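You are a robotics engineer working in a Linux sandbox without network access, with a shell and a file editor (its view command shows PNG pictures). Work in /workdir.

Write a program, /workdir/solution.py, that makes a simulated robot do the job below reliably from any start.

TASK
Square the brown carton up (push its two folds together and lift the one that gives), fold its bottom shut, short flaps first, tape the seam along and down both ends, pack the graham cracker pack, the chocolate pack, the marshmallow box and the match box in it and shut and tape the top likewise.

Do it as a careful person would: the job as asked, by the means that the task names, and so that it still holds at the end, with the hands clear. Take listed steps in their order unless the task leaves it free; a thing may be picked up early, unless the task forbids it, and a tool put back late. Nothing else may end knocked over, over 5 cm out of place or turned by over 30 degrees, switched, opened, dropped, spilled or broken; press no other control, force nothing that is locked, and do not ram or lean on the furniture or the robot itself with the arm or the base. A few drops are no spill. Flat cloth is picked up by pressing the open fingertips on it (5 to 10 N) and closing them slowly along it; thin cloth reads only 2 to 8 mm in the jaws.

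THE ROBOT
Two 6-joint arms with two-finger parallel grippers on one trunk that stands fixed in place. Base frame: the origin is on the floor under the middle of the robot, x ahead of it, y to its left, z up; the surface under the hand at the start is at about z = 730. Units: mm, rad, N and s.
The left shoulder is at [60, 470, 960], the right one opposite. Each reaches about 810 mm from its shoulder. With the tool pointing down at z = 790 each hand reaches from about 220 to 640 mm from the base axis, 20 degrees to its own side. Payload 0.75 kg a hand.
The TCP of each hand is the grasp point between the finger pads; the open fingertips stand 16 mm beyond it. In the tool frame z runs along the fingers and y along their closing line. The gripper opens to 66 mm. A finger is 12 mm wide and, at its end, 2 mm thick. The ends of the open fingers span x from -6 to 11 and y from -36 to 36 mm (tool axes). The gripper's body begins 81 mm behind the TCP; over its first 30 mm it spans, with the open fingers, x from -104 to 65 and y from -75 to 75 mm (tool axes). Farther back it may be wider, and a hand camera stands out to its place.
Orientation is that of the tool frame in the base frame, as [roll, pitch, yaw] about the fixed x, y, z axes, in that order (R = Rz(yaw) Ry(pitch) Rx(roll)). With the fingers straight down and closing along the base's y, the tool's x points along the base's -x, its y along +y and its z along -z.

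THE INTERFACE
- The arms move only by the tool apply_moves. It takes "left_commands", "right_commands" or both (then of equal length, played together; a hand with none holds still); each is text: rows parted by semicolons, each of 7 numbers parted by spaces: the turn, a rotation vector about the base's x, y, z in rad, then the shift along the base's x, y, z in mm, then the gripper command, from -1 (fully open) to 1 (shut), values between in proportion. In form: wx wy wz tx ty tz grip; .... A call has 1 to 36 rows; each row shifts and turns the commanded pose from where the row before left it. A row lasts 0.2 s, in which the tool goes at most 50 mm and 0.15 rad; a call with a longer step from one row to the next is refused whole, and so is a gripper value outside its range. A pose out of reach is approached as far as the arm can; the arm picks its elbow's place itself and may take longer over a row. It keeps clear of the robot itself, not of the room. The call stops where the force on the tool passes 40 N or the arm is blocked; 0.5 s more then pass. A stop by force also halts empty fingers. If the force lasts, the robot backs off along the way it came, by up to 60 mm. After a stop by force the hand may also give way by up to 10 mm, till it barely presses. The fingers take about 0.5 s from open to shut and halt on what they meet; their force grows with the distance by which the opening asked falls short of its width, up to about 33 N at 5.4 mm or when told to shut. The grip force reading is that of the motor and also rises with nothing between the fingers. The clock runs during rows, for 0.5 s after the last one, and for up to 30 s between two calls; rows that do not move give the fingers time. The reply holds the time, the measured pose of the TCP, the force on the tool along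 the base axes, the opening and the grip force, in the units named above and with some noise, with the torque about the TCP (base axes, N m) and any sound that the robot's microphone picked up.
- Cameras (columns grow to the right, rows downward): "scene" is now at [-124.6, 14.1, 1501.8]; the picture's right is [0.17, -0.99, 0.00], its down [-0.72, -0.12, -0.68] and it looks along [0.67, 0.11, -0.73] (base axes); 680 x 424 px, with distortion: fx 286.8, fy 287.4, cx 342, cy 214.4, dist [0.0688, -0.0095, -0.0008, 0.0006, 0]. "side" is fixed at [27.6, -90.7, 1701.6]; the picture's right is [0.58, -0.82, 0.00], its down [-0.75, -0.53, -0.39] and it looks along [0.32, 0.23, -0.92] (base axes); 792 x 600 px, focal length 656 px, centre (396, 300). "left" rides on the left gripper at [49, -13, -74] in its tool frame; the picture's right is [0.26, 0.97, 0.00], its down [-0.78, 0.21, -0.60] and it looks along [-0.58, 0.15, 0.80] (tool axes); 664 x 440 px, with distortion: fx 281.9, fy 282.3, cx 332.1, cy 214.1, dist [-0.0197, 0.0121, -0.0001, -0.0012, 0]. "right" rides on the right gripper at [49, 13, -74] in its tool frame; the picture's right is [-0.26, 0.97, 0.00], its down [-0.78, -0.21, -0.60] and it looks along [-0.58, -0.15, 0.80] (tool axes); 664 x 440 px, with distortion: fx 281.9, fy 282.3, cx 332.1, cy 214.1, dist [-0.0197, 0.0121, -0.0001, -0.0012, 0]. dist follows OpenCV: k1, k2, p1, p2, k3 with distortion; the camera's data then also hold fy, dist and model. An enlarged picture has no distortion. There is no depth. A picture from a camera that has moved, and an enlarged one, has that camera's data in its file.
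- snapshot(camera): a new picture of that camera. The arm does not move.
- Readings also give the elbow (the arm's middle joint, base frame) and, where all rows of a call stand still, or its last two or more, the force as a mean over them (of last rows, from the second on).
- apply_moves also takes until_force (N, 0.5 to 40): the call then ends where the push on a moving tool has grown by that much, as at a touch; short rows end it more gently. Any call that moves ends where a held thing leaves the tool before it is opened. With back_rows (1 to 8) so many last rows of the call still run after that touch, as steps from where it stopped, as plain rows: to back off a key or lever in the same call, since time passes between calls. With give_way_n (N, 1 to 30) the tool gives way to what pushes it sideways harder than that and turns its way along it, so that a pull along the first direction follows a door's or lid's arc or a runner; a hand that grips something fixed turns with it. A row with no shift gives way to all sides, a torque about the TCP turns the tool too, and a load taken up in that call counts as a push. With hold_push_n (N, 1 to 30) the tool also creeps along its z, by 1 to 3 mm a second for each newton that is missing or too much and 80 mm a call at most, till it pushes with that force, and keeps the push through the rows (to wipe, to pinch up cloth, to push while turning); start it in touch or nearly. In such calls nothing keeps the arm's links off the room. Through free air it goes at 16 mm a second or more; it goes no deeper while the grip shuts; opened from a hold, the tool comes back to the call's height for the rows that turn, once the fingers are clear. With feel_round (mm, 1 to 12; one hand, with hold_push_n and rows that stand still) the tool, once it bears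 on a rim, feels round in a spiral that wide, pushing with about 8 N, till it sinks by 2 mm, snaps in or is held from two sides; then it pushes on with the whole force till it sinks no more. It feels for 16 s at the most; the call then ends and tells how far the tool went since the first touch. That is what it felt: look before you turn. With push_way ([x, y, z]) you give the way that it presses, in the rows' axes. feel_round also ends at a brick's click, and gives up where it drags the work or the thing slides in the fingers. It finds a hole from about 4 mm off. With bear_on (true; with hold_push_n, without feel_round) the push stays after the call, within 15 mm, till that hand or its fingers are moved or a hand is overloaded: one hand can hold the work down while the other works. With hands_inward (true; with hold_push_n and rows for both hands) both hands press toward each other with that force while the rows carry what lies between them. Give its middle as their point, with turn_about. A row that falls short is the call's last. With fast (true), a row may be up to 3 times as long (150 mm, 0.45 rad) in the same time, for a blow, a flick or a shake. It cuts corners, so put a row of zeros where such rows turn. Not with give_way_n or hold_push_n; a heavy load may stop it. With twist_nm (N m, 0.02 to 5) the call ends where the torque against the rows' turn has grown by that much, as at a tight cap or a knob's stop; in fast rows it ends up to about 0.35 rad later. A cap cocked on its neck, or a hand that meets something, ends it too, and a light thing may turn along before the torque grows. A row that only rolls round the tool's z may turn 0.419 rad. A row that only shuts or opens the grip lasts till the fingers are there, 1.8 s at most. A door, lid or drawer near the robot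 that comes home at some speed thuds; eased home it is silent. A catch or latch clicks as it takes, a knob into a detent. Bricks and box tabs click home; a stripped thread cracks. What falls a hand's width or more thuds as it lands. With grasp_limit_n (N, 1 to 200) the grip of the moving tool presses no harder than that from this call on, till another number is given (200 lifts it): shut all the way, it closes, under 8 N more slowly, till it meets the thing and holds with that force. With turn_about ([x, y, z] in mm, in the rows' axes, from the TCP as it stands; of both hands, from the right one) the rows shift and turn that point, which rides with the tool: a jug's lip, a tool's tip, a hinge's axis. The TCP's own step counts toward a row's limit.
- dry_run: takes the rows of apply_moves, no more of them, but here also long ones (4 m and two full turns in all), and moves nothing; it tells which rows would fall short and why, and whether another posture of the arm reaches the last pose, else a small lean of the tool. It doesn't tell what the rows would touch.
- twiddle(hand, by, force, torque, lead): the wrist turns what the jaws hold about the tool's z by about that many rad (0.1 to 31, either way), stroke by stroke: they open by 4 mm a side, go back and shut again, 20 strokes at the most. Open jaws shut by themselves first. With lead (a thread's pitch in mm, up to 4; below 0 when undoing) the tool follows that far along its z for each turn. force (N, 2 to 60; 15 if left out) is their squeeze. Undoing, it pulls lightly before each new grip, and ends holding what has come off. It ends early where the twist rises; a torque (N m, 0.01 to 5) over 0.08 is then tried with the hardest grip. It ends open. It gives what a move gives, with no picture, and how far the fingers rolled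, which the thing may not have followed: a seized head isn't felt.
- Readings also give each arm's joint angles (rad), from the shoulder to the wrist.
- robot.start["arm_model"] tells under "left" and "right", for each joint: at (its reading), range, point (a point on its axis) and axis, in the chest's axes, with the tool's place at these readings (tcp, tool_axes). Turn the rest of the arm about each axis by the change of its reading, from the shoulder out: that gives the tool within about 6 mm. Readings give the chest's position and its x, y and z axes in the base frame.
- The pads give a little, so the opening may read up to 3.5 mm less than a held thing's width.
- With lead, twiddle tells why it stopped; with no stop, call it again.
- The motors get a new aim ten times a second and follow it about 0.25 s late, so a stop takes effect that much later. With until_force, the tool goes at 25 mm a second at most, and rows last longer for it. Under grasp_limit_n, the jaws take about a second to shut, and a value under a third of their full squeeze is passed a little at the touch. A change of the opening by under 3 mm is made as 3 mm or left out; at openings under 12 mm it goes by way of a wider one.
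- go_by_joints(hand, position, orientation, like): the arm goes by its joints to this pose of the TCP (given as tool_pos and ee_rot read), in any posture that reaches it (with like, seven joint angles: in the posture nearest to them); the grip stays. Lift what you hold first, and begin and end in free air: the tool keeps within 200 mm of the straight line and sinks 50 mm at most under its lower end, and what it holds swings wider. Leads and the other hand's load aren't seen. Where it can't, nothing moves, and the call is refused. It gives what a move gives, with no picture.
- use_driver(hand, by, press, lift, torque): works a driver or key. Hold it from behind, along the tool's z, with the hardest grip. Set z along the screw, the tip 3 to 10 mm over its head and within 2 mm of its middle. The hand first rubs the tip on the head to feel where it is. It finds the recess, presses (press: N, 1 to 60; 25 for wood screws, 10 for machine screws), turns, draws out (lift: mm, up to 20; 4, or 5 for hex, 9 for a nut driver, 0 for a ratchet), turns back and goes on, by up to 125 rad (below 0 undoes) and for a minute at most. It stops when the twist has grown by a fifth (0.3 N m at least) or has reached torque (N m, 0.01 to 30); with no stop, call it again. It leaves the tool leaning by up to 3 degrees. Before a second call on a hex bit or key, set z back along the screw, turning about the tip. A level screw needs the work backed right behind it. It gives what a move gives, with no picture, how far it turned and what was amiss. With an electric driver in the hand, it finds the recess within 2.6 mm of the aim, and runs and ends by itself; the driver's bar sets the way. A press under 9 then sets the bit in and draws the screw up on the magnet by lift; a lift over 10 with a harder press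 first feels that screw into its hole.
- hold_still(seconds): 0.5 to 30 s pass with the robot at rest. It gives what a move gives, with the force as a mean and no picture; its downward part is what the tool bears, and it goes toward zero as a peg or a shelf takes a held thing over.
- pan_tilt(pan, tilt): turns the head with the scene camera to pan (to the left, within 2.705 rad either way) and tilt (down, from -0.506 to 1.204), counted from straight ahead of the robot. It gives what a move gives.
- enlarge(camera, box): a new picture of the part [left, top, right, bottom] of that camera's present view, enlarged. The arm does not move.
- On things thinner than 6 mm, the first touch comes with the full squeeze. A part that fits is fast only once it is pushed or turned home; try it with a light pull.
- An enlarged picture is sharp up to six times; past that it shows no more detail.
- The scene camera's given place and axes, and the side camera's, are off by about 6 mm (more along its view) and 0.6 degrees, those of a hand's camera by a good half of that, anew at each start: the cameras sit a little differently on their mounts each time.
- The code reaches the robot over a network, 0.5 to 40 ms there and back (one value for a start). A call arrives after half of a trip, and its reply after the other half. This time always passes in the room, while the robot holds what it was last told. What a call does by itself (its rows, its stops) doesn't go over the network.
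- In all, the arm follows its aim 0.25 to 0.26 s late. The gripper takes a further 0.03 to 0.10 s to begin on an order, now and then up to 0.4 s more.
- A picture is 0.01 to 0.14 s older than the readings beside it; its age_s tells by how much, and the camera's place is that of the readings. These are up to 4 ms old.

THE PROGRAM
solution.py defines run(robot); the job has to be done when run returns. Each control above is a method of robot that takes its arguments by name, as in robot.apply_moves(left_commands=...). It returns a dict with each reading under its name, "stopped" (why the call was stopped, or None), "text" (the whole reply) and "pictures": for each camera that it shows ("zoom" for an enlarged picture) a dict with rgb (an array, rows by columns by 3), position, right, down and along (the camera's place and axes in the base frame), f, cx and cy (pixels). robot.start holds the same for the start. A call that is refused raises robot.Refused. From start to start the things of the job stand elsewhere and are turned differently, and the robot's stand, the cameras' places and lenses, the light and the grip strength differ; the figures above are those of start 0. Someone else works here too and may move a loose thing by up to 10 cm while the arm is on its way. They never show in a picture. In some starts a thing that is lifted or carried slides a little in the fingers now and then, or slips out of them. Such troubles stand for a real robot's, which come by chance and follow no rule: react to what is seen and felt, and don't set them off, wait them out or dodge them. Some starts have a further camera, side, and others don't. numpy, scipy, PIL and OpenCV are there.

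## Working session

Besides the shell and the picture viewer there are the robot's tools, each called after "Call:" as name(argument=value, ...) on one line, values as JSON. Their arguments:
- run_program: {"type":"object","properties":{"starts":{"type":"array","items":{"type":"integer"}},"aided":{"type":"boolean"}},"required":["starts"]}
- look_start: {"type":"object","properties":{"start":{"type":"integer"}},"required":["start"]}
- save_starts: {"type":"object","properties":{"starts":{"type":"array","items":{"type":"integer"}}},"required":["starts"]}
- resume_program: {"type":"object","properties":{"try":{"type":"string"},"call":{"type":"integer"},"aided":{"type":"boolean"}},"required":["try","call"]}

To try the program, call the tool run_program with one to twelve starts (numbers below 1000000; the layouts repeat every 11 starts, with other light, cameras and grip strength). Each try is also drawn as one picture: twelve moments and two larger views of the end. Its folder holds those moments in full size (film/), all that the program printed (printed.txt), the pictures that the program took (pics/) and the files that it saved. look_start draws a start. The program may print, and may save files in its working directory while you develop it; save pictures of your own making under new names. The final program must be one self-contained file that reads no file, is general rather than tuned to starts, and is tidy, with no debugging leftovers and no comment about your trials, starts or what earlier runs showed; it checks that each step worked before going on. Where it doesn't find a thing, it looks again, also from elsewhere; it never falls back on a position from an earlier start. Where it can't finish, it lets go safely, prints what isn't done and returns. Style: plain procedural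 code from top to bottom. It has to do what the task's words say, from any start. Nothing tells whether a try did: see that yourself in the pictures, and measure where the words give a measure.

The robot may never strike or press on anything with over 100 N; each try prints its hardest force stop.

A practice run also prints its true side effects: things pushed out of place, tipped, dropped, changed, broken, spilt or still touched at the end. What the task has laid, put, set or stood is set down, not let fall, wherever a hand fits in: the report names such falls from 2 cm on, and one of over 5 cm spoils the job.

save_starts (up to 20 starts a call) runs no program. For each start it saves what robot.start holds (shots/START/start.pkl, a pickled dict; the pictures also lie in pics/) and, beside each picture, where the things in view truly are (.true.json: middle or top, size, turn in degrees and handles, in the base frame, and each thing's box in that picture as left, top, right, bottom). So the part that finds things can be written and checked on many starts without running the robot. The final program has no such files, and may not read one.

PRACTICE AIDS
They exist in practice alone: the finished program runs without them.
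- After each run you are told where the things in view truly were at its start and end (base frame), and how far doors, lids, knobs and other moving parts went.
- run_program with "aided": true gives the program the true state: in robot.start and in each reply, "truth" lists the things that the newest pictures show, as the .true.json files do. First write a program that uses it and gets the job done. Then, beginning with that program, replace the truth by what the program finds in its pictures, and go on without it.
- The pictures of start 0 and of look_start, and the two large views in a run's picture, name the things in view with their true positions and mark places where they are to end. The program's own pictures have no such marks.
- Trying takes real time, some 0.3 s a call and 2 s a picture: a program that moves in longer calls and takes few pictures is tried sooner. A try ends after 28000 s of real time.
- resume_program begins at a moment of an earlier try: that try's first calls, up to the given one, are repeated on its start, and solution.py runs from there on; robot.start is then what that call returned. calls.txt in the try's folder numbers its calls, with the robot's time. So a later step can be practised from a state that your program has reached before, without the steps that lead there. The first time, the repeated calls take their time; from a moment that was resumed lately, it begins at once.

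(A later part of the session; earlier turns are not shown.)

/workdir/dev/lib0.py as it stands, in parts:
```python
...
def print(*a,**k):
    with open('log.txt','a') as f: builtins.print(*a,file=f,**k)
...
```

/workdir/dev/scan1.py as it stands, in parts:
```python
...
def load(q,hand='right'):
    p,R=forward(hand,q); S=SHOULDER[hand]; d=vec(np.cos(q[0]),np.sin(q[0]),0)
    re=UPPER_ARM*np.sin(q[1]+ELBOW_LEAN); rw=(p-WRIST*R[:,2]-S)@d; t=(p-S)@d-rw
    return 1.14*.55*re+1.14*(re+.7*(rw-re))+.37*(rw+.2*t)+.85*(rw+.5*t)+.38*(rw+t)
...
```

```bash
cd /workdir; ls runs | tail -15; f=$(ls -d runs/103_start49*); awk '/== .*tape_seam/,/== .*turn_over/' $f/log.txt | cut -c1-220 | head -150
```

```text
102_start37
102_start40
102_start42
103_start34
103_start44
103_start45
103_start46
103_start47
103_start48
103_start49
103_start50
103_start51
103_start52
103_start53
103_start54
== tape_seam call 238 t 432.2
   locate scene red [ 476.7 -446.9   57.3] [0.4 0.5 0.3] 360 [91.  1.  0.]
   locate right red [ 468.3 -452.8   55.9] [0.3 0.3 0.2] 376 [75.  1.  0.]
   locate right red [ 469.9 -452.6   55.6] [0.3 0.2 0.2] 281 [76.  1.  0.]
   took r tip[ 451.6 -512.   745.6] err[0.8 0.3 0.6] F[ 4. -2. -0.] gap21.8
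   gun [ 469.9 -452.6   55.6] ([478.0, -446.0, 759.0], 56.0, 0)
   STOP ["right hand out of reach, approached as far as the arm can: row 12 (row 12: the arm can't take that pose from this posture; short by 5.0 mm and 0.017 rad)"] [[0.03, -0.04, 1.92, -1.24, 0.02, 0.22]]
   swung -3.0 score 63
   box scene [ 372.1 -121.7  -10.8] [0.7 0.6 0.3] [116, 116] 455 0 true [ 376. -117.] -10 bbf=90 fbf=90 ftf=-3 lbf=90 lw=89 rbf=90 rw=89
    sighted read 120 14 40 p80 true None tq 0.22 gap 21.8
    press 7 read 108 -8 -55 p83 true None tq -0.94 gap 23.3 rip
    up read 104 -11 -8 p83 true 132 -13 -4 p75 tq -0.88 gap 24.0
   swung -5.2 score 73
   box scene [ 372.4 -120.2  -10.1] [0.7 0.7 0.4] [120, 120] 465 0 true [ 376. -117.] -10 bbf=90 fbf=90 ftf=-3 lbf=90 lw=89 rbf=90 rw=89
    sighted read 123 3 40 p80 true None tq 0.07 gap 21.8 snap
    down -1 read 97 3 11 p78 true None tq 0.22 gap 21.8 rip
    top read 50 2 11 p74 true 52 -1 12 p74 tq -0.13 gap 21.8 rip, rip, rip
   box scene [ 374.  -115.5  -10. ] [0.7 0.5 0.3] [141, 141] 450 0 true [ 376. -113.] -10 bbf=90 fbf=90 lbf=90 lw=89 rbf=90 rw=89
    top read -114 -1 7 p63 true -98 6 11 p59 tq -0.41 gap 22.6 rip, rip, rip, rip, rip rip, rip, rip
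   holding l tip[ 403.1 -127.2  920.6] err[-0.5 -6.5 24.1] F[ 2. -3. 13.] gap65.8
    press 6 read -122 2 -2 p24 true None tq 0.93 gap 23.3 rip
    down read -118 6 -37 p24 true -130 15 -61 p31 tq 1.01 gap 24.0 rip
   box scene [ 374.  -115.2  -10. ] [0.8 0.6 0.4] [123, 123] 452 1 true [ 377. -113.] -10 bbf=90 rbf=90
   tape [ 91  81  84  82  82  82  82  78  77  73  82  81  80  84  78  81  80  82  78  82  80  75  71  78  72  80  74  73  75  74  78  72  76  76  71  72  74  70  73  71  74  72  75  71  72  71  71  73  71  70  70  69  70
  69  73 145]
   tape [60 66 65 60 61 63 75 81 86 85 85]
   tape [ 4  2  5  5  4  4  1  3 19 20 19]
   TROUBLE Trouble('a part of the seam is bare') need:118
   T trouble C[391, -32, 861] yaw170 tilt90 bbf=90 rbf=90 snap
   box scene [ 373.9 -116.6  -10.6] [0.7 0.5 0.3] [125, 125] 452 0 true [ 377. -113.] -10 bbf=90 rbf=90
   holding l tip[ 327.8 -114.4  919.5] err[-1.9 -6.1 23. ] F[-2.  1. 15.] gap65.5
   locate scene red [ 482.4 -443.8   57.4] [0.5 0.5 0.4] 348 [90.  1.  0.]
   locate right red [ 474.4 -448.5   56. ] [0.3 0.3 0.2] 344 [73.  1.  0.]
   locate right red [ 471.2 -453.4   56. ] [0.3 0.3 0.2] 253 [68.  8.  0.]
   locate right red [ 474.1 -450.6   55.8] [0.4 0.3 0.2] 320 [74.  2.  0.]
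   took r tip[ 456.1 -510.2  746.5] err[0.8 0.2 1.5] F[-2.  1. -0.] gap21.8
   gun [ 474.1 -450.6   55.8] ([484.0, -443.0, 759.0], 56.0, 0)
   swung -3.8 score 60
   box scene [ 373.3 -123.1  -10.7] [0.7 0.6 0.3] [115, 115] 464 0 true [ 377. -119.] -10 bbf=90 fbf=90 ftf=-3 lbf=90 lw=89 rbf=90 rw=89
    sighted read 121 20 42 p80 true None tq 0.24 gap 21.8
    press 7 read 107 -7 -56 p83 true None tq -0.75 gap 23.3
    up read 101 -12 -9 p83 true 133 -16 -7 p74 tq -1.02 gap 24.0
   swung -6.8 score 74
   box scene [ 372.8 -123.6  -10.7] [0.6 0.6 0.4] [119, 119] 450 0 true [ 376. -119.] -10 bbf=90 fbf=90 ftf=-3 lbf=90 lw=89 rbf=90 rw=89
    sighted read 123 11 41 p80 true None tq 0.14 gap 21.8
    down 0 read 96 2 13 p79 true None tq 0.17 gap 21.8 rip
    top read 52 2 13 p74 true 54 -1 12 p73 tq -0.25 gap 21.8 rip, rip, rip
   box scene [ 374.3 -117.7   -9.9] [0.7 0.5 0.3] [139, 139] 460 0 true [ 377. -115.] -10 bbf=90 fbf=90 lbf=90 lw=89 rbf=90 rw=89
    top read -113 -1 7 p63 true -94 4 11 p58 tq -0.53 gap 22.8 rip, rip, rip, rip, rip rip, rip
   holding l tip[ 402.1 -128.7  920. ] err[-1.8 -5.8 23.5] F[ 1.  1. 14.] gap66.0 rip
    press 5 read -125 0 -6 p24 true None tq 1.00 gap 22.8
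    down read -119 6 -38 p24 true -129 18 -64 p32 tq 1.02 gap 24.0
   box scene [ 375.1 -119.9  -10.1] [0.7 0.6 0.4] [121, 121] 437 0 true [ 378. -117.] -10 bbf=90 rbf=90
   tape [ 92  86  84  84  85  82  79  80  79  77  83  81  81  81  80  83  75  82  85  88  81  76  74  74  73  74  71  70  76  75  77  76  77  72  77  71  75  76  76  72  73  70  75  71  72  73  72  72  66  73  71  70  70
  71  74 168]
   tape [60 68 64 60 60 62 71 83 83 85 82]
   tape [ 5  4  3  5  5  6  3  5 19 19 17]
   TROUBLE Trouble('a part of the seam is bare') need:118
   T trouble C[392, -37, 861] yaw170 tilt90 bbf=90 rbf=90 snap
   box scene [ 374.8 -119.8   -9.9] [0.8 0.6 0.4] [124, 124] 434 0 true [ 378. -117.] -10 bbf=90 rbf=90
   holding l tip[ 328.5 -118.4  919.6] err[-2.  -6.4 23.1] F[-3.  1. 16.] gap65.5
   locate scene red [ 481.2 -445.1   57.6] [0.5 0.5 0.3] 355 [90.  1.  0.]
   locate right red [ 474.5 -450.8   55.9] [0.2 0.3 0.2] 348 [75.  1.  0.]
   locate right red [ 474.3 -450.3   55.8] [0.4 0.3 0.2] 254 [74.  2.  0.]
   took r tip[ 456.2 -510.   745.2] err[0.7 0.  0.2] F[ 3. -2.  0.] gap21.8
   gun [ 474.3 -450.3   55.8] ([483.0, -444.0, 759.0], 56.0, 0)
   swung -3.5 score 65
   box scene [ 375.1 -128.3  -10.7] [0.7 0.7 0.4] [112, 112] 448 0 true [ 379. -124.] -10 bbf=90 fbf=90 ftf=-2 lbf=90 lw=89 rbf=90 rw=89
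    sighted read 120 30 39 p80 true None tq 0.25 gap 21.8
    press 7 read 109 -1 -55 p83 true None tq -0.73 gap 23.3 rip
    up read 101 -4 -11 p83 true 132 -6 -6 p75 tq -0.92 gap 24.2 rip
   swung -7.0 score 65
   box scene [ 375.  -127.1  -10.3] [0.7 0.7 0.4] [115, 115] 447 0 true [ 378. -124.] -10 bbf=90 fbf=90 ftf=-2 lbf=90 lw=89 rbf=90 rw=89
    sighted read 125 18 41 p80 true None tq 0.21 gap 21.8
    down -1 read 97 10 11 p78 true None tq 0.29 gap 21.8 rip
    top read 51 10 11 p74 true 50 7 12 p74 tq -0.20 gap 21.8 rip, rip, rip
   box scene [ 376.4 -122.1  -10.2] [0.7 0.5 0.4] [143, 143] 458 1 true [ 379. -120.] -10 bbf=90 fbf=90 lbf=90 lw=89 rbf=90 rw=89
    top read -115 6 6 p63 true -95 11 11 p58 tq -0.38 gap 22.8 rip, rip, rip, rip, rip rip, rip, rip
   holding l tip[ 407.8 -132.4  920.4] err[ 1.8 -5.  23.9] F[ 3. -4. 14.] gap65.8
    press 9 read -117 12 2 p25 true None tq 1.25 gap 24.0
    down read -106 12 -27 p24 true -120 19 -55 p33 tq 1.09 gap 24.7 rip, rip
   box scene [ 386.4 -121.9  -12.1] [0.7 0.5 0.4] [143, 143] 496 1 true [ 389. -119.] -12 bbf=90 rbf=90
   tape [89 82 86 82 79 81 79 88 83 80 85 83 82 83 81 81 83 84 73 78 71 77 68 73 68 73 75 76 74 71 77 74 77 72 74 75 69 74 77 67 73 71 74 70 72 66 69 68 66 70 69 72 71 74 68 74 60]
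   tape [65 83 84 73 77 80 84 83 85 81 85]
   tape [17  8 10  9 10  7  5  5  6  8  9]
== turn_over call 577 t 1039.0
== tape_seam(*[]) call 938 t 1569.1
   locate scene red [ 481.1 -446.2   57.6] [0.5 0.5 0.4] 353 [89.  2.  0.]
   STOP ["right hand out of reach, approached as far as the arm can: row 25 (row 25: the arm can't take that pose from this posture; short by 19.0 mm and 0.087 rad)"] [[-0.38, 0.02, 2.03, -1.44, 0.06, -1.33]]
   locate right red [ 471.8 -452.8   56. ] [0.3 0.3 0.2] 375 [72.  2.  0.]
   locate right red [ 473.9 -451.7   55.9] [0.3 0.2 0.2] 302 [78.  1.  0.]
   took r tip[ 454.8 -510.6  745.7] err[-0.3  0.8  0.7] F[ 5. -4. -0.] gap21.8
   gun [ 473.9 -451.7   55.9] ([482.0, -445.0, 759.0], 56.0, 0)
   swung -9.2 score 50
   box scene [ 401.5 -113.1  -10.5] [0.7 0.5 0.3] [148, 148] 447 1 true [ 402. -110.] -11 bbf=90 btf=90 fbf=90 ftf=90 lbf=90 ltf=90 lw=89 rtf=90
    sighted read 122 32 40 p80 true None tq 0.22 gap 21.8
    press 6 read 108 -8 -55 p83 true None tq -0.80 gap 23.0 rip
    up read 107 -12 -9 p83 true 131 -4 -9 p77 tq -1.11 gap 23.3 snap, rip, rip
   swung -11.2 score 32
   box scene [ 401.2 -112.9  -10.5] [0.7 0.6 0.3] [135, 135] 432 1 true [ 402. -110.] -11 bbf=90 btf=90 fbf=90 ftf=90 lbf=90 ltf=90 lw=89 rtf=90
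    sighted read 121 7 39 p80 true None tq 0.17 gap 21.8
    down 8 read 98 3 17 p79 true None tq 0.30 gap 21.8 rip
    top read 49 2 18 p74 true 49 8 11 p75 tq -0.11 gap 21.8 rip, rip, rip
   box scene [ 401.3 -112.4  -10.6] [0.6 0.4 0.3] [176, 176] 415 1 true [ 402. -110.] -11 bbf=90 btf=90 fbf=90 ftf=90 ltf=90 lw=89 rtf=90 rw=89
    top read -116 0 14 p63 true -100 11 11 p60 tq -0.49 gap 22.3 rip, rip, rip, rip, rip rip, rip, rip
   holding l tip[ 432.3 -125.8  841.3] err[ 1.5 -7.9 23.8] F[-4.  5. 12.] gap66.0
    press 5 read -127 3 -5 p28 true None tq 1.10 gap 23.3
    down read -125 5 -43 p28 true -131 22 -67 p35 tq 1.08 gap 23.8
   STOP stopped in row 28 (right hand): the force on the tool passed its limit at 40 N (the readings are from after the stop); the commanded pose is now the measured one [[-0.59, 0.7, 2.08, -1.78, -1.02, -2.64]]
   box scene [ 401.3 -112.4  -10.7] [0.8 0.5 0.4] [147, 147] 418 1 true [ 402. -110.] -11 btf=90
   tape [83 82 77 77 82 86 81 84 83 81 84 84 81 83 81 81 81 79 80 76 78 78 78 80 84 79 84 79 86 80 81 86 83 81 84 76 81 77 78 77 79 81 78 81 75 77 74 75 75 77 74 76 73 71 73 70 74]
   tape [16  2  3  3  2  2  7  5  9  9 12]
   tape [26 26 30 31 34 37 42 43 41 41 41]
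   TROUBLE Trouble('a part of the seam is bare') need:118
   T trouble C[417, -30, 782] yaw-11 tilt90 btf=90 snap
   box scene [ 401.2 -112.5  -10.8] [0.8 0.5 0.3] [142, 142] 416 1 true [ 402. -110.] -11 btf=90
   holding l tip[ 356.9 -111.6  840.6] err[-0.1 -7.5 23.1] F[-4.  4. 16.] gap66.0
   locate scene red [ 483.4 -443.1   55.5] [0.4 0.5 0.3] 359 [90.  1.  0.]
   locate right red [ 474.7 -449.5   53.9] [0.2 0.3 0.2] 416 [75.  2.  0.]
   locate right red [ 476.1 -448.5   53.9] [0.3 0.2 0.1] 379 [79.  1.  0.]
   took r tip[ 458.3 -509.   746.5] err[ 3.1 -1.4  1.5] F[-3.  3.  2.] gap21.8
   gun [ 476.1 -448.5   53.9] ([485.0, -442.0, 759.0], 54.0, 0)
   swung -5.0 score 37
   box scene [ 401.7 -113.5  -10.6] [0.7 0.5 0.3] [139, 139] 432 0 true [ 402. -111.] -11 bbf=90 btf=90 fbf=90 ftf=90 lbf=90 ltf=90 lw=89 rtf=90
    sighted read 121 19 39 p80 true None tq 0.25 gap 21.8
    press 7 read 105 -6 -53 p83 true None tq -0.82 gap 23.5 rip
    up read 101 -9 -7 p83 true 133 -11 -8 p75 tq -0.98 gap 24.0 snap, rip
   swung -9.5 score 40
   box scene [ 401.8 -113.5  -10.6] [0.7 0.6 0.3] [137, 137] 433 1 true [ 402. -111.] -11 bbf=90 btf=90 fbf=90 ftf=90 lbf=90 ltf=90 lw=89 rtf=90
    sighted read 122 16 38 p80 true None tq 0.08 gap 21.8
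    down 3 read 96 3 16 p78 true None tq 0.10 gap 21.8 snap, rip
    top read 49 2 16 p74 true 50 -3 13 p75 tq -0.10 gap 21.8 rip, rip, rip
   box scene [ 402.  -112.9  -10.6] [0.6 0.4 0.3] [175, 175] 412 1 true [ 402. -111.] -11 bbf=90 btf=90 fbf=90 ftf=90 ltf=90 lw=89 rtf=90 rw=89
    top read -116 2 10 p63 true -96 0 11 p59 tq -0.38 gap 22.6 rip, rip, rip, rip, rip rip, rip
   holding l tip[ 433.6 -124.5  840.9] err[ 2.2 -6.1 23.4] F[-7. 10. 14.] gap66.0 rip
    press 6 read -121 2 -3 p28 true None tq 1.07 gap 23.3
    down read -120 3 -37 p28 true -126 11 -59 p34 tq 1.13 gap 23.5
   box scene [ 404.9 -117.6   -9.5] [0.8 0.5 0.3] [144, 144] 411 1 true [ 405. -115.] -10 btf=90
   tape [64 84 78 83 83 83 80 84 85 88 81 80 76 81 82 79 78 80 81 73 76 78 78 82 79 80 80 80 77 80 80 76 84 79 81 79 76 80 75 78 75 79 76 77 74 81 73 76 74 80 74 73 74 75 67 67 76]
   tape [10  1  2  3  1  1  0  1  3  2  2]
   tape [24 26 25 30 32 35 42 43 43 46 43]
   TROUBLE Trouble('a part of the seam is bare') need:118
   T trouble C[419, -35, 782] yaw-10 tilt90 btf=90 snap
   box scene [ 404.9 -117.8   -9.4] [0.8 0.5 0.3] [143, 143] 426 1 true [ 405. -115.] -10 btf=90
   holding l tip[ 361.5 -116.8  840.1] err[ 0.9 -6.4 22.6] F[-3.  6. 16.] gap66.0
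   locate scene red [ 484.  -442.1   57.1] [0.5 0.5 0.4] 364 [91.  1.  0.]
   locate right red [ 475.7 -448.4   55.5] [0.3 0.3 0.2] 407 [74.  2.  0.]
   locate right red [ 475.1 -449.1   55.7] [0.4 0.3 0.2] 249 [74.  4.  0.]
   took r tip[ 457.4 -510.4  744.3] err[ 1.2 -1.5 -0.7] F[-3.  2.  4.] gap21.8
   gun [ 475.1 -449.1   55.7] ([485.0, -441.0, 759.0], 55.0, 0)
```

```bash
cd /workdir; cat dev/tapestat.py; cat dev/final.py; cat dev/build.py; cat dev/steps.txt
```

```text
import re,sys,glob,numpy as np
for pre in sys.argv[1:]:
  for d in sorted(glob.glob(f'/workdir/runs/{pre}*')):
    L=open(d+'/log.txt').read().replace('\n  7','  7').split('\n'); row=None; box=None
    for l in L:
        m=re.search(r'box scene \[([^\]]*)\].*true \[([^\]]*)\]',l)
        if m:
            e=np.array(m[1].split(),float); t=np.array(m[2].split(),float); a=np.radians(e[2]); box=(-np.sin(a)*(e[0]-t[0])+np.cos(a)*(e[1]-t[1]),np.cos(a)*(e[0]-t[0])+np.sin(a)*(e[1]-t[1]),e)
        if l.startswith('   gun') and 'tape' in step: row=[d[-11:].replace('start',''),'up' if '(' in step else 'dn']
        if l.startswith('=='): step=l.split()[1]
        if row is None: continue
        n=l.count('rip')
        m=re.match(r'\s+(up|top|down|press) ?(-?\d*) read (\S+) (\S+) (\S+) p\S+ true (None|(\S+) (\S+) (\S+) p(\S+)) tq (\S+) gap (\S+)',l)
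        if m and m[6]!='None': row.append('%s y%+.0f z%s/%s q%s R%d%s|'%(m[1][0],float(m[8])+box[0],m[5],m[9],m[11],n,'S'*('snap' in l)))
        elif m: row.append('%s%s%s'%(m[1][0],m[2],'r'*n))
        if l.startswith('   swung'): row.append('s'+l.split()[1])
        if 'TROUBLE' in l or l.startswith('=='): print(*row,'BARE' if 'bare' in l else l[:60] if 'TROU' in l else ''); row=None
#!/usr/bin/env python3
# writes the solution without the development statements
import glob,re,ast,sys
src=''.join(open(f).read() for f in sorted(glob.glob('/workdir/src/*.py')) if '9dev' not in f)
DEV=('note','rep','dlook','gunlog')
out=''.join(l for l in src.splitlines(True) if not re.match(r'\s*(%s)\('%'|'.join(DEV),l))
tree=ast.parse(out)
names={n.id for n in ast.walk(tree) if isinstance(n,ast.Name)}
print('dev names left:',names&{*DEV,'where','tr','true_box','true_tube','open'})
import builtins
defined={n.name for n in ast.walk(tree) if isinstance(n,(ast.FunctionDef,ast.ClassDef))}|{n.id for n in ast.walk(tree) if isinstance(n,ast.Name) and isinstance(n.ctx,ast.Store)}|{a.arg for n in ast.walk(tree) if isinstance(n,ast.arguments) for a in n.args+[x for x in (n.vararg,n.kwarg) if x]}|{'cv2','np','least_squares','Rotation','trouble'}
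print('undefined:',names-defined-set(dir(builtins)))
loaded={n.id for n in ast.walk(tree) if isinstance(n,ast.Name) and isinstance(n.ctx,ast.Load)}
print('unused globals:',[x for n in tree.body for x in ([n.name] if hasattr(n,'name') else [m.id for m in ast.walk(n) if isinstance(m,ast.Name) and isinstance(m.ctx,ast.Store)]) if x not in loaded and x!='run'])
for f in tree.body:
    if isinstance(f,ast.FunctionDef):
        N=[n for n in ast.walk(f) if isinstance(n,ast.Name)]; u={n.id for n in N if isinstance(n.ctx,ast.Store)}-{n.id for n in N if isinstance(n.ctx,ast.Load)}-{'_'}
        if u: print('unused in',f.name,u)
open(sys.argv[1] if len(sys.argv)>1 else '/workdir/solution.py','w').write(out); print(out.count('\n'),'lines, longest',max(map(len,out.split('\n'))))
#!/usr/bin/env python3
# build.py [-r RUN CHECKPOINT] [-x extra.py] [-k] step step ...
import sys,glob,pickle,base64,zlib,py_compile,os
os.chdir('/workdir'); a=sys.argv[1:]; res='None'; extra=''; bye=True
while a and a[0][0]=='-':
    if a[0]=='-r':
        run=glob.glob(f'runs/{a[1]}*')[0]; b=open(f'{run}/cp_{a[2]}.pkl','rb').read(); res=repr(base64.b64encode(zlib.compress(b)).decode()); print('resume',run[5:],'call',pickle.loads(b)[0]); a=a[3:]
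    elif a[0]=='-x': extra+=open(a[1]).read(); a=a[2:]
    elif a[0]=='-k': bye=False; a=a[1:]
if len(a)==1 and ':' in a[0]:
    allsteps=open('dev/steps.txt').read().split(); i,j=a[0].split(':'); a=allsteps[allsteps.index(i) if i else 0:allsteps.index(j)+1 if j else None]
open('solution.py','w').write(''.join(open(f).read() for f in sorted(glob.glob('src/*.py')))+extra+f'\nSTEPS={a!r}\nBYE={bye}\nRESUME={res}\n')
py_compile.compile('solution.py',doraise=True)
survey make_room insist(square) insist(stand_up) insist(fold_flaps) tape_seam turn_over pack insist(*[fold_flaps]) tape_seam(*[]) tidy_up
```

```bash
cd /workdir; f=$(ls -d runs/103_start49*); awk '/== tape_seam\(/,/== end/' $f/log.txt | cut -c1-250 | sed -n '55,140p' | grep -v 'locate\|box scene'; python3 dev/tapestat.py 103 | cut -c1-260
```

```text
   tape [24 26 25 30 32 35 42 43 43 46 43]
   TROUBLE Trouble('a part of the seam is bare') need:118
   T trouble C[419, -35, 782] yaw-10 tilt90 btf=90 snap
   holding l tip[ 361.5 -116.8  840.1] err[ 0.9 -6.4 22.6] F[-3.  6. 16.] gap66.0
   took r tip[ 457.4 -510.4  744.3] err[ 1.2 -1.5 -0.7] F[-3.  2.  4.] gap21.8
   gun [ 475.1 -449.1   55.7] ([485.0, -441.0, 759.0], 55.0, 0)
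   swung -3.8 score 43
    sighted read 123 20 39 p80 true None tq 0.26 gap 21.8
    press 7 read 106 -0 -55 p83 true None tq -0.75 gap 23.3 rip
    up read 99 -2 -11 p83 true 131 -5 -10 p75 tq -0.93 gap 24.2 snap, rip, rip
   STOP stopped in row 4 (right hand): the arm was blocked; the commanded pose is now the measured one [[0.46, 0.58, 1.03, 0.51, 1.16, -1.11]]
   swung -11.2 score 25
    sighted read 123 7 -58 p87 true None tq -0.34 gap 21.8 snap
    down 2 read 98 10 16 p78 true None tq 0.26 gap 21.8
    top read 51 10 16 p74 true 52 18 11 p74 tq -0.14 gap 21.8
    top read -114 8 10 p63 true -93 17 11 p58 tq -0.53 gap 22.6 rip
   holding l tip[ 438.3 -127.9  840.8] err[ 3.2 -4.4 23.3] F[-7. 12. 14.] gap66.0 rip
    press 8 read -119 12 2 p28 true None tq 1.37 gap 23.8
    down read -115 14 -32 p28 true -124 28 -56 p36 tq 1.32 gap 24.0
   tape [84 81 81 79 78 81 82 82 76 79 76 81 79 78 79 75 79 81 80 74 80 74 72 67 70 72 72 74 73 78 80 73 84 78 83 76 78 75 75 76 73 80 75 80 71 79 75 80 77 70 70 76 74 74 75 71 75]
   tape [11  1  1  0  0  1  2  1  2 12 11]
   tape [24 25 24 26 28 31 37 39 40 40 45]
   TROUBLE Trouble('a part of the seam is bare') need:118
   T trouble C[426, -41, 782] yaw-10 tilt90 btf=90 snap
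   holding l tip[ 368.6 -123.2  840.1] err[ 1.4 -6.3 22.6] F[-3.  6. 16.] gap66.0
   took r tip[ 461.  -514.4  743.5] err[ 0.1 -0.7 -1.5] F[-4.  1.  5.] gap21.8
   gun [ 478.9 -453.7   56.5] ([489.0, -446.0, 759.0], 56.0, 0)
   swung -4.5 score 49
    sighted read 121 10 40 p80 true None tq 0.08 gap 21.8
    press 7 read 106 -14 -54 p83 true None tq -1.11 gap 23.3 rip
    up read 99 -17 -9 p83 true 130 -21 -12 p76 tq -0.95 gap 24.0
   swung -10.2 score 49
    sighted read 124 12 39 p80 true None tq 0.09 gap 21.8
    down 5 read 95 -4 17 p78 true None tq 0.28 gap 21.8
    top read 50 -5 17 p74 true 51 -7 12 p75 tq -0.16 gap 21.8 snap, rip, rip, rip, rip
    top read -112 -7 12 p63 true -92 -3 11 p58 tq -0.49 gap 22.8 rip, rip, rip, rip, rip rip, rip
   holding l tip[ 444.9 -137.2  841.2] err[ 3.1 -7.1 23.7] F[-5.  5. 12.] gap66.0
    press 5 read -127 -5 -4 p28 true None tq 1.04 gap 23.3 rip
    down read -123 -3 -37 p28 true -128 10 -62 p35 tq 1.12 gap 24.0 rip, snap, rip
   tape [78 81 83 82 77 81 84 81 74 81 77 80 78 82 80 77 82 78 82 75 76 73 75 72 71 71 77 74 74 79 83 79 81 75 75 76 76 79 75 74 76 77 76 78 76 80 76 82 69 69 68 77 76 74 71 69 77]
   tape [69 98 87 79 82 85 86 94 86 73 70]
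   tape [21 22 24 24 27 30 31 35 36 37 41]
== tidy_up call 1377 t 2369.6
   took r tip[ 460.  -511.5  742.6] err[ 0.9  0.2 -0.4] F[ 3. -0. 10.] gap21.8 snap
   gun [ 477.7 -451.9   55.9] ([487.0, -445.0, 759.0], 56.0, 0)
== end call 1405 t 2397.5
103_34 dn s1.0 p2r u y-3 z-10/-4 q-0.69 R1| s0.0 d-4r t y-4 z5/11 q-0.20 R3| t y-6 z4/12 q-0.57 R8| p4r d y-5 z-39/-50 q0.80 R2| 
103_34 up s0.5 p3 u y-5 z-5/1 q-0.66 R2| s-0.8 d-4r t y-2 z6/12 q-0.02 R3| t y-3 z5/11 q-0.43 R8| p6r d y+2 z-39/-50 q1.11 R1| 
103_44 dn s3.2 p2r u y+3 z-9/-5 q-0.73 R1| s2.0 d-1r t y+3 z8/12 q-0.12 R3| t y+5 z3/11 q-0.67 R8| p5r d y+2 z-36/-48 q0.76 R1| 
103_44 up s3.2 p3r u y+4 z-10/-6 q-0.76 R1| s2.2 d-1r t y+7 z9/12 q-0.13 R3| t y+8 z7/11 q-0.16 R8| p7r d y+9 z-37/-51 q1.05 R1| 
103_45 dn s0.2 p5 u y+2 z-9/-10 q-1.06 R2| s-2.5 d2r t y-4 z12/11 q-0.04 R3| t y-6 z11/11 q-0.55 R8| p4r d y-6 z-40/-60 q0.88 R1| 
103_45 up s0.2 p4r u y-0 z-8/-12 q-0.93 R2S| s-2.0 d5r t y-1 z15/11 q-0.04 R3| t y-2 z14/11 q-0.34 R8| p5r d y-3 z-41/-60 q1.00 R1| 
103_46 dn s0.8 p2 u y-3 z-7/-8 q-0.77 R2| s-1.2 d8r t y-1 z19/11 q-0.19 R3| t y-1 z15/11 q-0.73 R8| p2r d y-1 z-45/-68 q0.85 R1| 
103_46 up s1.0 p3r u y+0 z-10/-11 q-0.91 R2S| s-1.2 d2r t y-3 z13/11 q-0.08 R3| t y+0 z13/11 q-0.31 R8| p4r d y-1 z-40/-56 q0.92 R2S| 
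103_47 dn s-1.8 p3r u y-5 z-6/-6 q-0.71 R1| s-4.5 d2r t y-2 z12/12 q-0.13 R3| t y-5 z11/11 q-0.55 R8| p7r d y+2 z-33/-53 q1.06 R2| 
103_47 up s-1.8 p4r u y-1 z-14/-16 q-0.78 R1S| s-4.8 d2r t y-3 z13/12 q-0.15 R3| t y-2 z12/11 q-0.54 R8| p9 d y+11 z-32/-52 q1.24 R0| BARE
103_47 up s-1.0 p4r u y-7 z-12/-12 q-0.81 R2S| s-2.8 d0r t y-2 z12/12 q-0.12 R3| t y-1 z10/12 q-0.58 R8| p7r d y+7 z-33/-55 q1.29 R2S| 
103_48 dn s-1.8 p3 u y-5 z-10/-11 q-0.83 R2| s-2.8 d2r t y+0 z13/11 q-0.20 R3| t y+1 z9/12 q-0.82 R8| p4r d y+8 z-39/-58 q0.90 R1| 
103_48 up s-1.5 p3r u y-7 z-8/-11 q-0.91 R2S| s-2.2 d5r t y+2 z15/11 q-0.06 R3| t y+2 z11/6 q0.25 R8| p5r d y+7 z-40/-59 q0.88 R2S| 
103_49 dn s-3.0 p7r u y-18 z-8/-4 q-0.88 R0| s-5.2 d-1r t y-5 z11/12 q-0.13 R3| t y+3 z7/11 q-0.41 R8| p6r d y+12 z-37/-61 q1.01 R1| BARE
103_49 dn s-3.8 p7 u y-21 z-9/-7 q-1.02 R0| s-6.8 d0r t y-6 z13/12 q-0.25 R3| t y+1 z7/11 q-0.53 R7| p5 d y+15 z-38/-64 q1.02 R0| BARE
103_49 dn s-3.5 p7r u y-11 z-11/-6 q-0.92 R1| s-7.0 d-1r t y+3 z11/12 q-0.20 R3| t y+8 z6/11 q-0.38 R8| p9 d y+16 z-27/-55 q1.09 R2| 
103_49 up s-9.2 p6r u y-7 z-9/-9 q-1.11 R2S| s-11.2 d8r t y+5 z18/11 q-0.11 R3| t y+9 z14/11 q-0.49 R8| p5 d y+20 z-43/-67 q1.08 R0| BARE
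103_49 up s-5.0 p7r u y-14 z-7/-8 q-0.98 R1S| s-9.5 d3r t y-5 z16/13 q-0.10 R3| t y-2 z10/11 q-0.38 R7| p6 d y+9 z-37/-59 q1.13 R0| BARE
103_49 up s-3.8 p7r u y-8 z-11/-10 q-0.93 R2S| s-11.2 d2 t y+15 z16/11 q-0.14 R0| t y+14 z10/11 q-0.53 R1| p8 d y+25 z-32/-56 q1.32 R0| BARE
103_49 up s-4.5 p7r u y-23 z-9/-12 q-0.95 R0| s-10.2 d5 t y-10 z17/12 q-0.16 R4S| t y-5 z12/11 q-0.49 R7| p5r d y+8 z-37/-62 q1.12 R2S| 
103_50 dn s0.5 p2r u y-5 z-6/-4 q-0.82 R2| s-0.8 d-1r t y-2 z10/11 q-0.20 R3| t y+4 z7/11 q-0.72 R8| p5r d y+3 z-39/-55 q0.80 R1| 
103_50 up s0.5 p2 u y+0 z-8/-5 q-0.85 R2| s-1.0 d-1r t y-0 z9/11 q-0.13 R3| t y+3 z9/11 q-0.47 R8| p8r d y+10 z-33/-49 q1.10 R1| 
103_51 dn s-0.5 p3r u y-0 z-10/-10 q-0.88 R2| s-3.0 d2 t y-3 z12/11 q-0.06 R4| t y-3 z9/12 q-0.65 R8| p4r d y+2 z-41/-60 q0.83 R1| 
103_51 up s0.5 p3r u y-0 z-9/-10 q-0.77 R2| s-2.0 d2r t y-0 z12/11 q-0.06 R3| t y-4 z5/4 q0.34 R8| p5r d y+0 z-39/-55 q0.95 R2S| 
103_52 dn s-1.2 p2r u y-7 z-11/-7 q-0.86 R1| s-2.2 d-1 t y-1 z8/11 q-0.16 R4| t y+1 z5/11 q-0.61 R8| p6r d y+5 z-38/-51 q0.94 R1| 
103_52 up s-0.2 p3r u y-3 z-7/-3 q-0.85 R2| s-2.0 d-1r t y+2 z8/11 q-0.05 R3| t y+3 z7/11 q-0.52 R8| p6r d y+10 z-40/-51 q1.07 R0| BARE
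103_52 up s-0.2 p3r u y-4 z-5/-1 q-0.76 R2| s-2.2 d-6r t y-1 z7/12 q-0.16 R3| t y+1 z6/12 q-0.55 R8| p6r d y+10 z-39/-52 q1.32 R1| 
103_53 dn s1.5 p3r u y-2 z-9/-7 q-0.93 R2| s0.0 d-1r t y+0 z10/11 q-0.20 R3| t y-0 z7/11 q-0.80 R8| p2r d y+3 z-46/-59 q0.82 R1| 
103_53 up s-1.0 p2r u y-4 z-9/-9 q-0.82 R2S| s-1.8 d-1r t y-1 z11/12 q-0.12 R3| t y+0 z11/11 q-0.32 R8| p3r d y+2 z-44/-57 q0.91 R3S| 
103_54 dn s1.8 p4 u y-1 z-9/-9 q-0.96 R2| s-0.8 d2 t y+0 z11/11 q-0.09 R4| t y+3 z9/11 q-0.64 R8| p3r d y+4 z-43/-56 q0.96 R1| 
103_54 up s0.8 p3r u y-2 z-8/-8 q-0.85 R2| s-1.2 d2r t y-1 z11/12 q-0.13 R3| t y+2 z11/11 q-0.47 R8| p4r d y+7 z-43/-54 q1.07 R2S| 
```

```bash
cd /workdir; f=runs/103_start49; ls $f | head -30; grep -n -i "block\|40 N" $f/calls.txt | cut -c1-300; sed -n 1,3p $f/calls.txt | cut -c1-300; ls runs | grep -c . ; ls runs/101_start19 | head
```

```text
calls.txt
cp_fold_flaps.pkl
cp_fold_flaps2.pkl
cp_make_room.pkl
cp_pack.pkl
cp_square.pkl
cp_stand_up.pkl
cp_survey.pkl
cp_tape_seam.pkl
cp_tape_seam2.pkl
cp_tidy_up.pkl
cp_turn_over.pkl
film
film.png
log.txt
pics
printed.txt
solution.py
views.pkl
1 0.8 s go_by_joints
2 1.6 s go_by_joints
3 2.3 s apply_moves
166
calls.txt
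cp_fold_flaps.pkl
cp_fold_flaps2.pkl
cp_make_room.pkl
cp_pack.pkl
cp_square.pkl
cp_stand_up.pkl
cp_survey.pkl
cp_tape_seam.pkl
cp_tape_seam2.pkl
```

```bash
cd /workdir; f=runs/103_start49; awk '$1>=1150 && $1<=1215' $f/calls.txt | tr '\n' ';' | cut -c1-2500; echo; python3 - <<'E'
import pickle,numpy as np
np.set_printoptions(precision=2,suppress=True,linewidth=200)
f=open('/workdir/runs/103_start49/views.pkl','rb')
while True:
    try: c,cam,rd,now,jo,me,held=pickle.load(f)
    except EOFError: break
    if 1140<c<1260 and cam=='scene':
        g=[(n,t.get('centre'),t.get('yaw'),t.get('tilt')) for n,t in now.items() if 'gun' in n]
        print(c,rd['t'],rd['right_tool_pos'],rd['right_joint angles'],rd['right_contact_force'],rd['right_finger_gap'],g)
E
```

```text
1150 1953.3 s apply_moves;1151 1953.3 s enlarge;1152 1953.4 s enlarge;1153 1958.4 s apply_moves;1154 1958.5 s enlarge;1155 1963.4 s apply_moves;1156 1963.4 s enlarge;1157 1963.5 s enlarge;1158 1968.7 s apply_moves;1159 1969.8 s apply_moves;1160 1971.3 s apply_moves;1161 1971.3 s enlarge;1162 1972.4 s apply_moves;1163 1980.2 s apply_moves;1164 1981.8 s apply_moves;1165 1982.5 s apply_moves;1166 1983.2 s apply_moves;1167 1983.9 s apply_moves;1168 1984.6 s apply_moves;1169 1984.6 s enlarge;1170 1986.1 s apply_moves;1171 1986.8 s apply_moves;1172 1987.5 s apply_moves;1173 1988.2 s apply_moves;1174 1988.2 s enlarge;1175 1989.5 s apply_moves;1176 1990.2 s apply_moves;1177 1991.0 s apply_moves;1178 1991.9 s apply_moves;1179 1992.8 s apply_moves;1180 1993.7 s apply_moves;1181 1994.8 s apply_moves;1182 2002.6 s apply_moves;1183 2008.9 s apply_moves;1184 2015.4 s apply_moves;1185 2017.0 s apply_moves;1186 2017.7 s apply_moves;1187 2019.8 s apply_moves;1188 2020.6 s apply_moves;1189 2021.3 s apply_moves;1190 2021.3 s enlarge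;1191 2021.4 s enlarge;1192 2025.2 s apply_moves;1193 2026.0 s apply_moves;1194 2026.7 s apply_moves;1195 2028.4 s apply_moves;1196 2029.1 s apply_moves;1197 2029.9 s apply_moves;1198 2030.7 s apply_moves;1199 2031.4 s apply_moves;1200 2032.1 s apply_moves;1201 2032.8 s apply_moves;1202 2033.5 s apply_moves;1203 2036.8 s apply_moves;1204 2036.8 s snapshot;1205 2039.8 s apply_moves;1206 2041.2 s apply_moves;1207 2041.9 s go_by_joints;1208 2042.7 s go_by_joints;1209 2042.7 s enlarge;1210 2042.7 s enlarge;1211 2046.1 s apply_moves;1212 2046.8 s apply_moves;1213 2047.5 s apply_moves;1214 2048.3 s apply_moves;1215 2049.0 s apply_moves;

1151 1953.3 [272.7, -511.1, 1064.9] [-0.246, -0.496, 0.0, 2.026, 0.059, 1.578, -0.229] [0.1, -0.5, -3.2] 65.5 [('red tape gun', [485.0, -441.0, 759.0], 55.0, 0)]
1152 1953.3 [272.7, -511.1, 1064.9] [-0.246, -0.496, 0.0, 2.026, 0.059, 1.578, -0.229] [0.1, -0.5, -3.2] 65.5 [('red tape gun', [485.0, -441.0, 759.0], 55.0, 0)]
1156 1963.4 [273.0, -510.2, 1068.2] [-0.246, -0.496, 0.0, 2.016, 0.065, 1.587, -0.225] [4.1, -0.4, 1.8] 65.5 [('red tape gun', [485.0, -441.0, 759.0], 55.0, 0)]
1157 1963.4 [273.0, -510.2, 1068.2] [-0.246, -0.496, 0.0, 2.016, 0.065, 1.587, -0.225] [4.1, -0.4, 1.8] 65.5 [('red tape gun', [485.0, -441.0, 759.0], 55.0, 0)]
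1161 1971.3 [270.1, -510.8, 1066.5] [-0.25, -0.501, 0.0, 2.025, 0.061, 1.588, -0.227] [3.9, -0.5, 0.8] 65.5 []
1190 2021.3 [527.7, -121.5, 1102.2] [0.459, 0.367, 0.0, 1.162, 0.665, 1.014, -1.143] [8.7, 3.9, -0.4] 21.8 [('red tape gun', [555.0, -123.0, 1022.0], -11.0, 90)]
1191 2021.3 [527.7, -121.5, 1102.2] [0.459, 0.367, 0.0, 1.162, 0.665, 1.014, -1.143] [8.7, 3.9, -0.4] 21.8 [('red tape gun', [555.0, -123.0, 1022.0], -11.0, 90)]
1204 2036.8 [516.6, -123.4, 1051.6] [0.476, 0.377, 0.0, 1.269, 0.634, 0.988, -1.148] [4.6, -1.7, -7.6] 24.2 [('red tape gun', [549.0, -131.0, 974.0], -25.0, 84)]
1209 2042.7 [553.7, -123.0, 1005.0] [0.454, 0.588, 0.0, 1.033, 0.559, 1.114, -1.089] [-3.6, -3.0, -4.2] 21.8 [('red tape gun', [575.0, -133.0, 921.0], -48.0, 86)]
1210 2042.7 [553.7, -123.0, 1005.0] [0.454, 0.588, 0.0, 1.033, 0.559, 1.114, -1.089] [-3.6, -3.0, -4.2] 21.8 [('red tape gun', [575.0, -133.0, 921.0], -48.0, 86)]
1221 2057.2 [432.5, -103.9, 1076.4] [0.682, 0.129, 0.0, 1.524, 0.342, 0.829, -0.909] [5.9, 4.0, 5.4] 21.8 [('red tape gun', [471.0, -111.0, 996.0], -7.0, 90)]
1224 2063.7 [431.7, -103.5, 1076.2] [0.686, 0.126, 0.0, 1.527, 0.335, 0.824, -0.897] [4.4, 2.1, 5.0] 21.8 [('red tape gun', [470.0, -111.0, 996.0], -8.0, 90)]
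1227 2075.2 [220.8, -70.3, 1054.3] [1.306, -0.166, 0.0, 1.951, -0.41, 0.693, 0.003] [3.1, 3.8, 4.4] 22.6 [('red tape gun', [285.0, -83.0, 993.0], -8.0, 90)]
1246 2104.3 [119.6, -65.1, 922.2] [1.868, 0.257, 0.0, 2.159, -1.395, 1.098, 1.117] [-8.7, 0.7, -0.9] 24.0 [('red tape gun', [201.0, -70.0, 902.0], -5.0, 96)]
1259 2155.9 [272.9, -511.0, 1066.4] [-0.248, -0.499, 0.0, 2.025, 0.063, 1.576, -0.23] [0.8, -0.2, -2.7] 65.5 [('red tape gun', [489.0, -446.0, 759.0], 56.0, 0)]
```

```bash
cd /workdir; python3 dev/tapestat.py 098 101 103 > /tmp/ts.txt; python3 - <<'E'
import re,numpy as np
rows=[]
last=None;k=0
TR=[0,0,7,-7,0,0]
for l in open('/tmp/ts.txt'):
    w=l.split(); key=(w[0],w[1]); k=k+1 if key==last else 0; last=key
    s=[float(x) for x in re.findall(r' s(-?\d+\.\d)',l)]
    u=re.search(r' u y([+-]\d+)',l); t=re.findall(r' t y([+-]\d+)',l); d=re.search(r' d y([+-]\d+)',l)
    if len(s)==2 and u and d and len(t)==2:
        tr=TR[k]; rows.append((s[0],s[1],int(u[1])-tr,int(t[0])-tr,int(t[1])-tr,int(d[1])-tr,w[1]=='up','BARE' in l,w[0]))
A=np.array([r[:8] for r in rows],float); print(len(A))
for name,j in (('far',2),('top1',3),('top2',4),('near',5)):
    for cols in ([],[0],[1],[0,1],[0,6],[1,6]):
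        M=np.column_stack([np.ones(len(A))]+[np.clip(A[:,c],-5 if c==0 else -8,5) for c in cols]); b=np.linalg.lstsq(M,A[:,j],rcond=None)[0]; r=A[:,j]-M@b
        print(name,cols,np.round(b,2),'rms %.1f max %.0f %.0f'%(r.std(),r.min(),r.max()))
print([ (r[8],r[:7]) for r in rows if r[7]])
E
```

```text
78
far [] [-4.19] rms 5.1 max -17 8
far [0] [-2.91  1.85] rms 3.8 max -11 9
far [1] [-0.82  1.31] rms 4.1 max -11 8
far [0, 1] [-4.37  2.84 -0.83] rms 3.8 max -11 10
far [0, 6] [-4.35  1.91  2.88] rms 3.6 max -9 8
far [1, 6] [-2.15  1.36  2.88] rms 3.9 max -10 8
top1 [] [-1.44] rms 3.2 max -7 9
top1 [0] [-1.01  0.61] rms 3.0 max -6 11
top1 [1] [-0.12  0.51] rms 2.9 max -6 12
top1 [0, 1] [-0.16  0.03  0.49] rms 2.9 max -6 12
top1 [0, 6] [-1.66  0.64  1.3 ] rms 2.9 max -6 11
top1 [1, 6] [-0.74  0.54  1.33] rms 2.9 max -6 12
top2 [] [-0.62] rms 4.4 max -10 10
top2 [0] [-0.32  0.43] rms 4.4 max -9 11
top2 [1] [0.34 0.37] rms 4.3 max -10 12
top2 [0, 1] [ 0.47 -0.11  0.45] rms 4.3 max -10 12
top2 [0, 6] [-0.84  0.45  1.04] rms 4.3 max -10 11
top2 [1, 6] [-0.16  0.39  1.07] rms 4.3 max -10 11
near [] [4.9] rms 5.2 max -17 15
near [0] [ 4.21 -0.99] rms 4.9 max -19 11
near [1] [ 2.76 -0.83] rms 4.8 max -19 11
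near [0, 1] [ 2.79 -0.02 -0.81] rms 4.8 max -19 11
near [0, 6] [ 2.98 -0.93  2.49] rms 4.7 max -20 10
near [1, 6] [ 1.63 -0.78  2.44] rms 4.7 max -20 10
[('098_27', (-3.8, -5.8, -13, -8, -11, 3, False)), ('101_19', (0.0, -0.5, -1, 1, -1, 10, True)), ('101_27', (0.0, -3.2, -1, -4, -9, 4, False)), ('103_47', (-1.8, -4.8, -1, -3, -2, 11, True)), ('103_49', (-3.0, -5.2, -18, -5, 3, 12, False)), ('103_49', (-3.8, -6.8, -21, -6, 1, 15, False)), ('103_49', (-9.2, -11.2, -7, 5, 9, 20, True)), ('103_49', (-5.0, -9.5, -14, -5, -2, 9, True)), ('103_49', (-3.8, -11.2, -15, 8, 7, 18, True)), ('103_52', (-0.2, -2.0, -3, 2, 3, 10, True))]
```

```bash
cd /workdir; grep -h "in hand" runs/103_*/log.txt | cut -c1-140 | sort -k3 -g | awk '{print}' | (head -12; echo ...; tail -14); cat dev/slidview.py | head -60
```

```text
   in hand -8.4 -5.4 [174, 201, 201, 201, 104, 200] ([587.0, 250.0, 918.0], -2.0, 0)
   in hand -7.9 -2.2 [150, 150, 127, 150, 105, 105] ([408.0, 208.0, 811.0], -96.0, 0)
   in hand -6.5 0.8 [235, 235, 235, 235, 82, 235] ([540.0, 138.0, 818.0], 141.0, 1)
   in hand -5.4 -1.3 [193, 192, 79, 192, 92, 144] ([547.0, 271.0, 923.0], -63.0, 0)
   in hand -4.8 -2.1 [213, 213, 213, 213, 101, 121] ([597.0, 324.0, 918.0], -47.0, 0)
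   in hand -4.7 -1.7 [266, 266, 271, 267, 161, 268] ([600.0, 400.0, 923.0], 0.0, 0)
   in hand -4.5 -0.9 [385, 385, 386, 385, 169, 385] ([599.0, 376.0, 918.0], 180.0, 0)
   in hand -3.3 -2.1 [210, 210, 125, 210, 210, 210] ([660.0, 208.0, 813.0], 139.0, 0)
   in hand -3.2 -1.8 [266, 266, 153, 266, 150, 266] ([553.0, 214.0, 915.0], 0.0, 0)
   in hand -2.7 1.1 [321, 321, 243, 321, 221, 321] ([427.0, 299.0, 914.0], 97.0, 0)
   in hand -2.3 -1.9 [265, 265, 265, 265, 126, 265] ([544.0, 205.0, 919.0], -179.0, 0)
   in hand -2.3 0.3 [271, 270, 192, 270, 113, 270] ([597.0, 373.0, 918.0], 179.0, 0)
...
exec(open('/workdir/dev/off.py').read())
def cases(prefix='102'):
    for d in sorted(glob.glob(f'runs/{prefix}_*')):
        for l in open(d+'/log.txt'):
            if l.startswith('SLID'): yield d[5:], eval(l[5:])
def held_model(view,c):
    grip=(np.array(c['grip'][0]),np.array(c['grip'][1])); p,R=tip_pose('left')
    return p+(block(PACKS[c['name']][1])-grip[0])@grip[1]@R.T
if __name__=='__main__':
    for r in sorted({r for r,c in cases()}):
        print(r,*[f"{c['name'][:4]} {c['off']}/{c['sq']}:t{c['true'][2]}{'' if c['ok'] else ' LOST'};" for rr,c in cases() if rr==r])
    ims=[]
    for r,c in cases():
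        if r==sys.argv[1]:
            v=load(r,c['b']); ims.append(draw(v,[held_model(v,c)],text=f"{c['off']} t{c['true'][2]}"))
    sheet(ims,3,.55); print(ims[0].shape)
```

```bash
cd /workdir; grep -h "in hand" runs/103_*/log.txt | cut -c1-140 | sort -k3 -g | tail -14;  grep -h "   lies" runs/103_*/log.txt | cut -c1-100 | sort -k3,3 | awk '{printf "%s:%s ", $3, ($3=="graham"?$6:$5)}'; cat dev/off.py
```

```text
   in hand 1.8 0.2 [238, 238, 239, 238, 158, 157] ([320.0, 268.0, 922.0], 77.0, 0)
   in hand 1.9 0.6 [177, 177, 128, 177, 121, 92] ([415.0, 232.0, 916.0], -89.0, 0)
   in hand 2.3 -0.8 [351, 351, 176, 351, 259, 351] ([515.0, 246.0, 921.0], -89.0, 0)
   in hand 3.1 0.2 [198, 198, 119, 198, 116, 198] ([293.0, 339.0, 925.0], -71.0, 1)
   in hand 3.4 0.0 [184, 202, 152, 202, 123, 182] ([411.0, 217.0, 811.0], -90.0, 1)
   in hand 3.8 -1.0 [186, 186, 122, 186, 100, 186] ([381.0, 176.0, 808.0], -79.0, 1)
   in hand 3.9 8.9 [136, 137, 74, 96, 64, 137] ([460.0, 371.0, 916.0], 90.0, 1)
   in hand 4.4 0.4 [244, 244, 244, 245, 119, 120] ([667.0, 262.0, 808.0], 36.0, 1)
   in hand 4.7 -0.3 [246, 246, 181, 246, 166, 116] ([321.0, 297.0, 925.0], -99.0, 0)
   in hand 4.9 3.7 [245, 245, 143, 246, 152, 246] ([575.0, 170.0, 809.0], 38.0, 0)
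   in hand 6.1 4.6 [246, 246, 129, 246, 246, 246] ([461.0, 375.0, 917.0], 92.0, 0)
   in hand 6.2 2.8 [171, 172, 90, 175, 162, 171] ([574.0, 255.0, 924.0], 99.0, 0)
   in hand 9.4 5.3 [235, 235, 114, 235, 235, 235] ([455.0, 222.0, 916.0], 7.0, 0)
   in hand 14.2 -2.4 [126, 126, 49, 125, 129, 105] ([544.0, 272.0, 915.0], -63.0, 4)
chocolate:53 chocolate:22 chocolate:43 chocolate:29 chocolate:16 chocolate:55 chocolate:52 chocolate:21 chocolate:59 chocolate:49 chocolate:21 chocolate:50 graham:39 graham:44 graham:37 graham:37 graham:40 graham:41 graham:36 graham:33 graham:40 graham:38 graham:65 graham:77 marshmallow:89 marshmallow:84 marshmallow:84 marshmallow:79 marshmallow:85 marshmallow:80 marshmallow:95 marshmallow:94 marshmallow:93 marshmallow:84 marshmallow:85 marshmallow:97 match:83 match:89 match:83 match:84 match:87 match:89 match:89 match:91 match:92 match:91 match:91 match:92 # offline access to the pictures of runs
import glob,json,pickle,os,sys,numpy as np
from PIL import Image
os.chdir('/workdir')
exec(''.join(open(f).read() for f in sorted(glob.glob('src/*.py'))))
def note(*a): print(*[round(float(x),1) if isinstance(x,(float,np.floating)) else x for x in a])
def rundir(run): return sorted(glob.glob(f'runs/{run}*'))[0]
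def index(run):
    out={}; f=rundir(run)+'/views.pkl'
    if os.path.exists(f):
        with open(f,'rb') as h:
            try:
                while True: r=pickle.load(h); out[r[0]]=r
            except EOFError: pass
    return out
def cal(run,cp):
    _,d,jo,me,T=pickle.load(open(f'{rundir(run)}/cp_{cp}.pkl','rb')); joint_offset.update(jo); mount_error.update(me); state.update(d); return T
def load(run,call,camera='scene'):
    ix=index(run); fs=sorted((f for f in glob.glob(f'{rundir(run)}/pics/*.png') if '/000_' not in f),key=lambda f:int(os.path.basename(f).split('_')[0]))
    ks=[k for k,r in ix.items() if r[1]]
    f=fs[len(fs)-len(ks)+ks.index(call)] if ix else glob.glob(f'{rundir(run)}/pics/{call:03d}_*.png')[0]; p=json.load(open(f[:-3]+'json')); p['rgb']=np.array(Image.open(f).convert('RGB'))
    r=index(run).get(call)
    if r: camera=r[1]; state['reading']=r[2]; state['now']=r[3]; TRUTH.update(r[3]); joint_offset.update(r[4]); mount_error.update(r[5]); state['held']=r[6]
    return as_view(camera,p)
def draw(view,parts=(),rims=(),text=''):
    im=view['rgb'].copy()
    for part in parts:
        fl=project(view,np.asarray(part)).astype(np.float32); cv2.polylines(im,[np.round((cv2.convexHull(fl)-.5)*8).astype(np.int32)],True,(0,255,255),1,cv2.LINE_AA,3)
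    for px in rims:
        for x,y in px: cv2.circle(im,(int(x),int(y)),1,(255,0,255),-1)
    cv2.putText(im,str(text),(4,14),0,.45,(255,255,0),1); return im
def sheet(ims,cols=3,scale=.8,out='pics/m.png'):
    ims=[cv2.resize(i,None,fx=scale,fy=scale,interpolation=cv2.INTER_AREA) for i in ims]; h=max(i.shape[0] for i in ims); w=max(i.shape[1] for i in ims)
    W=np.zeros((h*((len(ims)+cols-1)//cols),w*cols,3),np.uint8)
    for k,i in enumerate(ims): W[h*(k//cols):h*(k//cols)+i.shape[0],w*(k%cols):w*(k%cols)+i.shape[1]]=i
    Image.fromarray(W).save(out)
```

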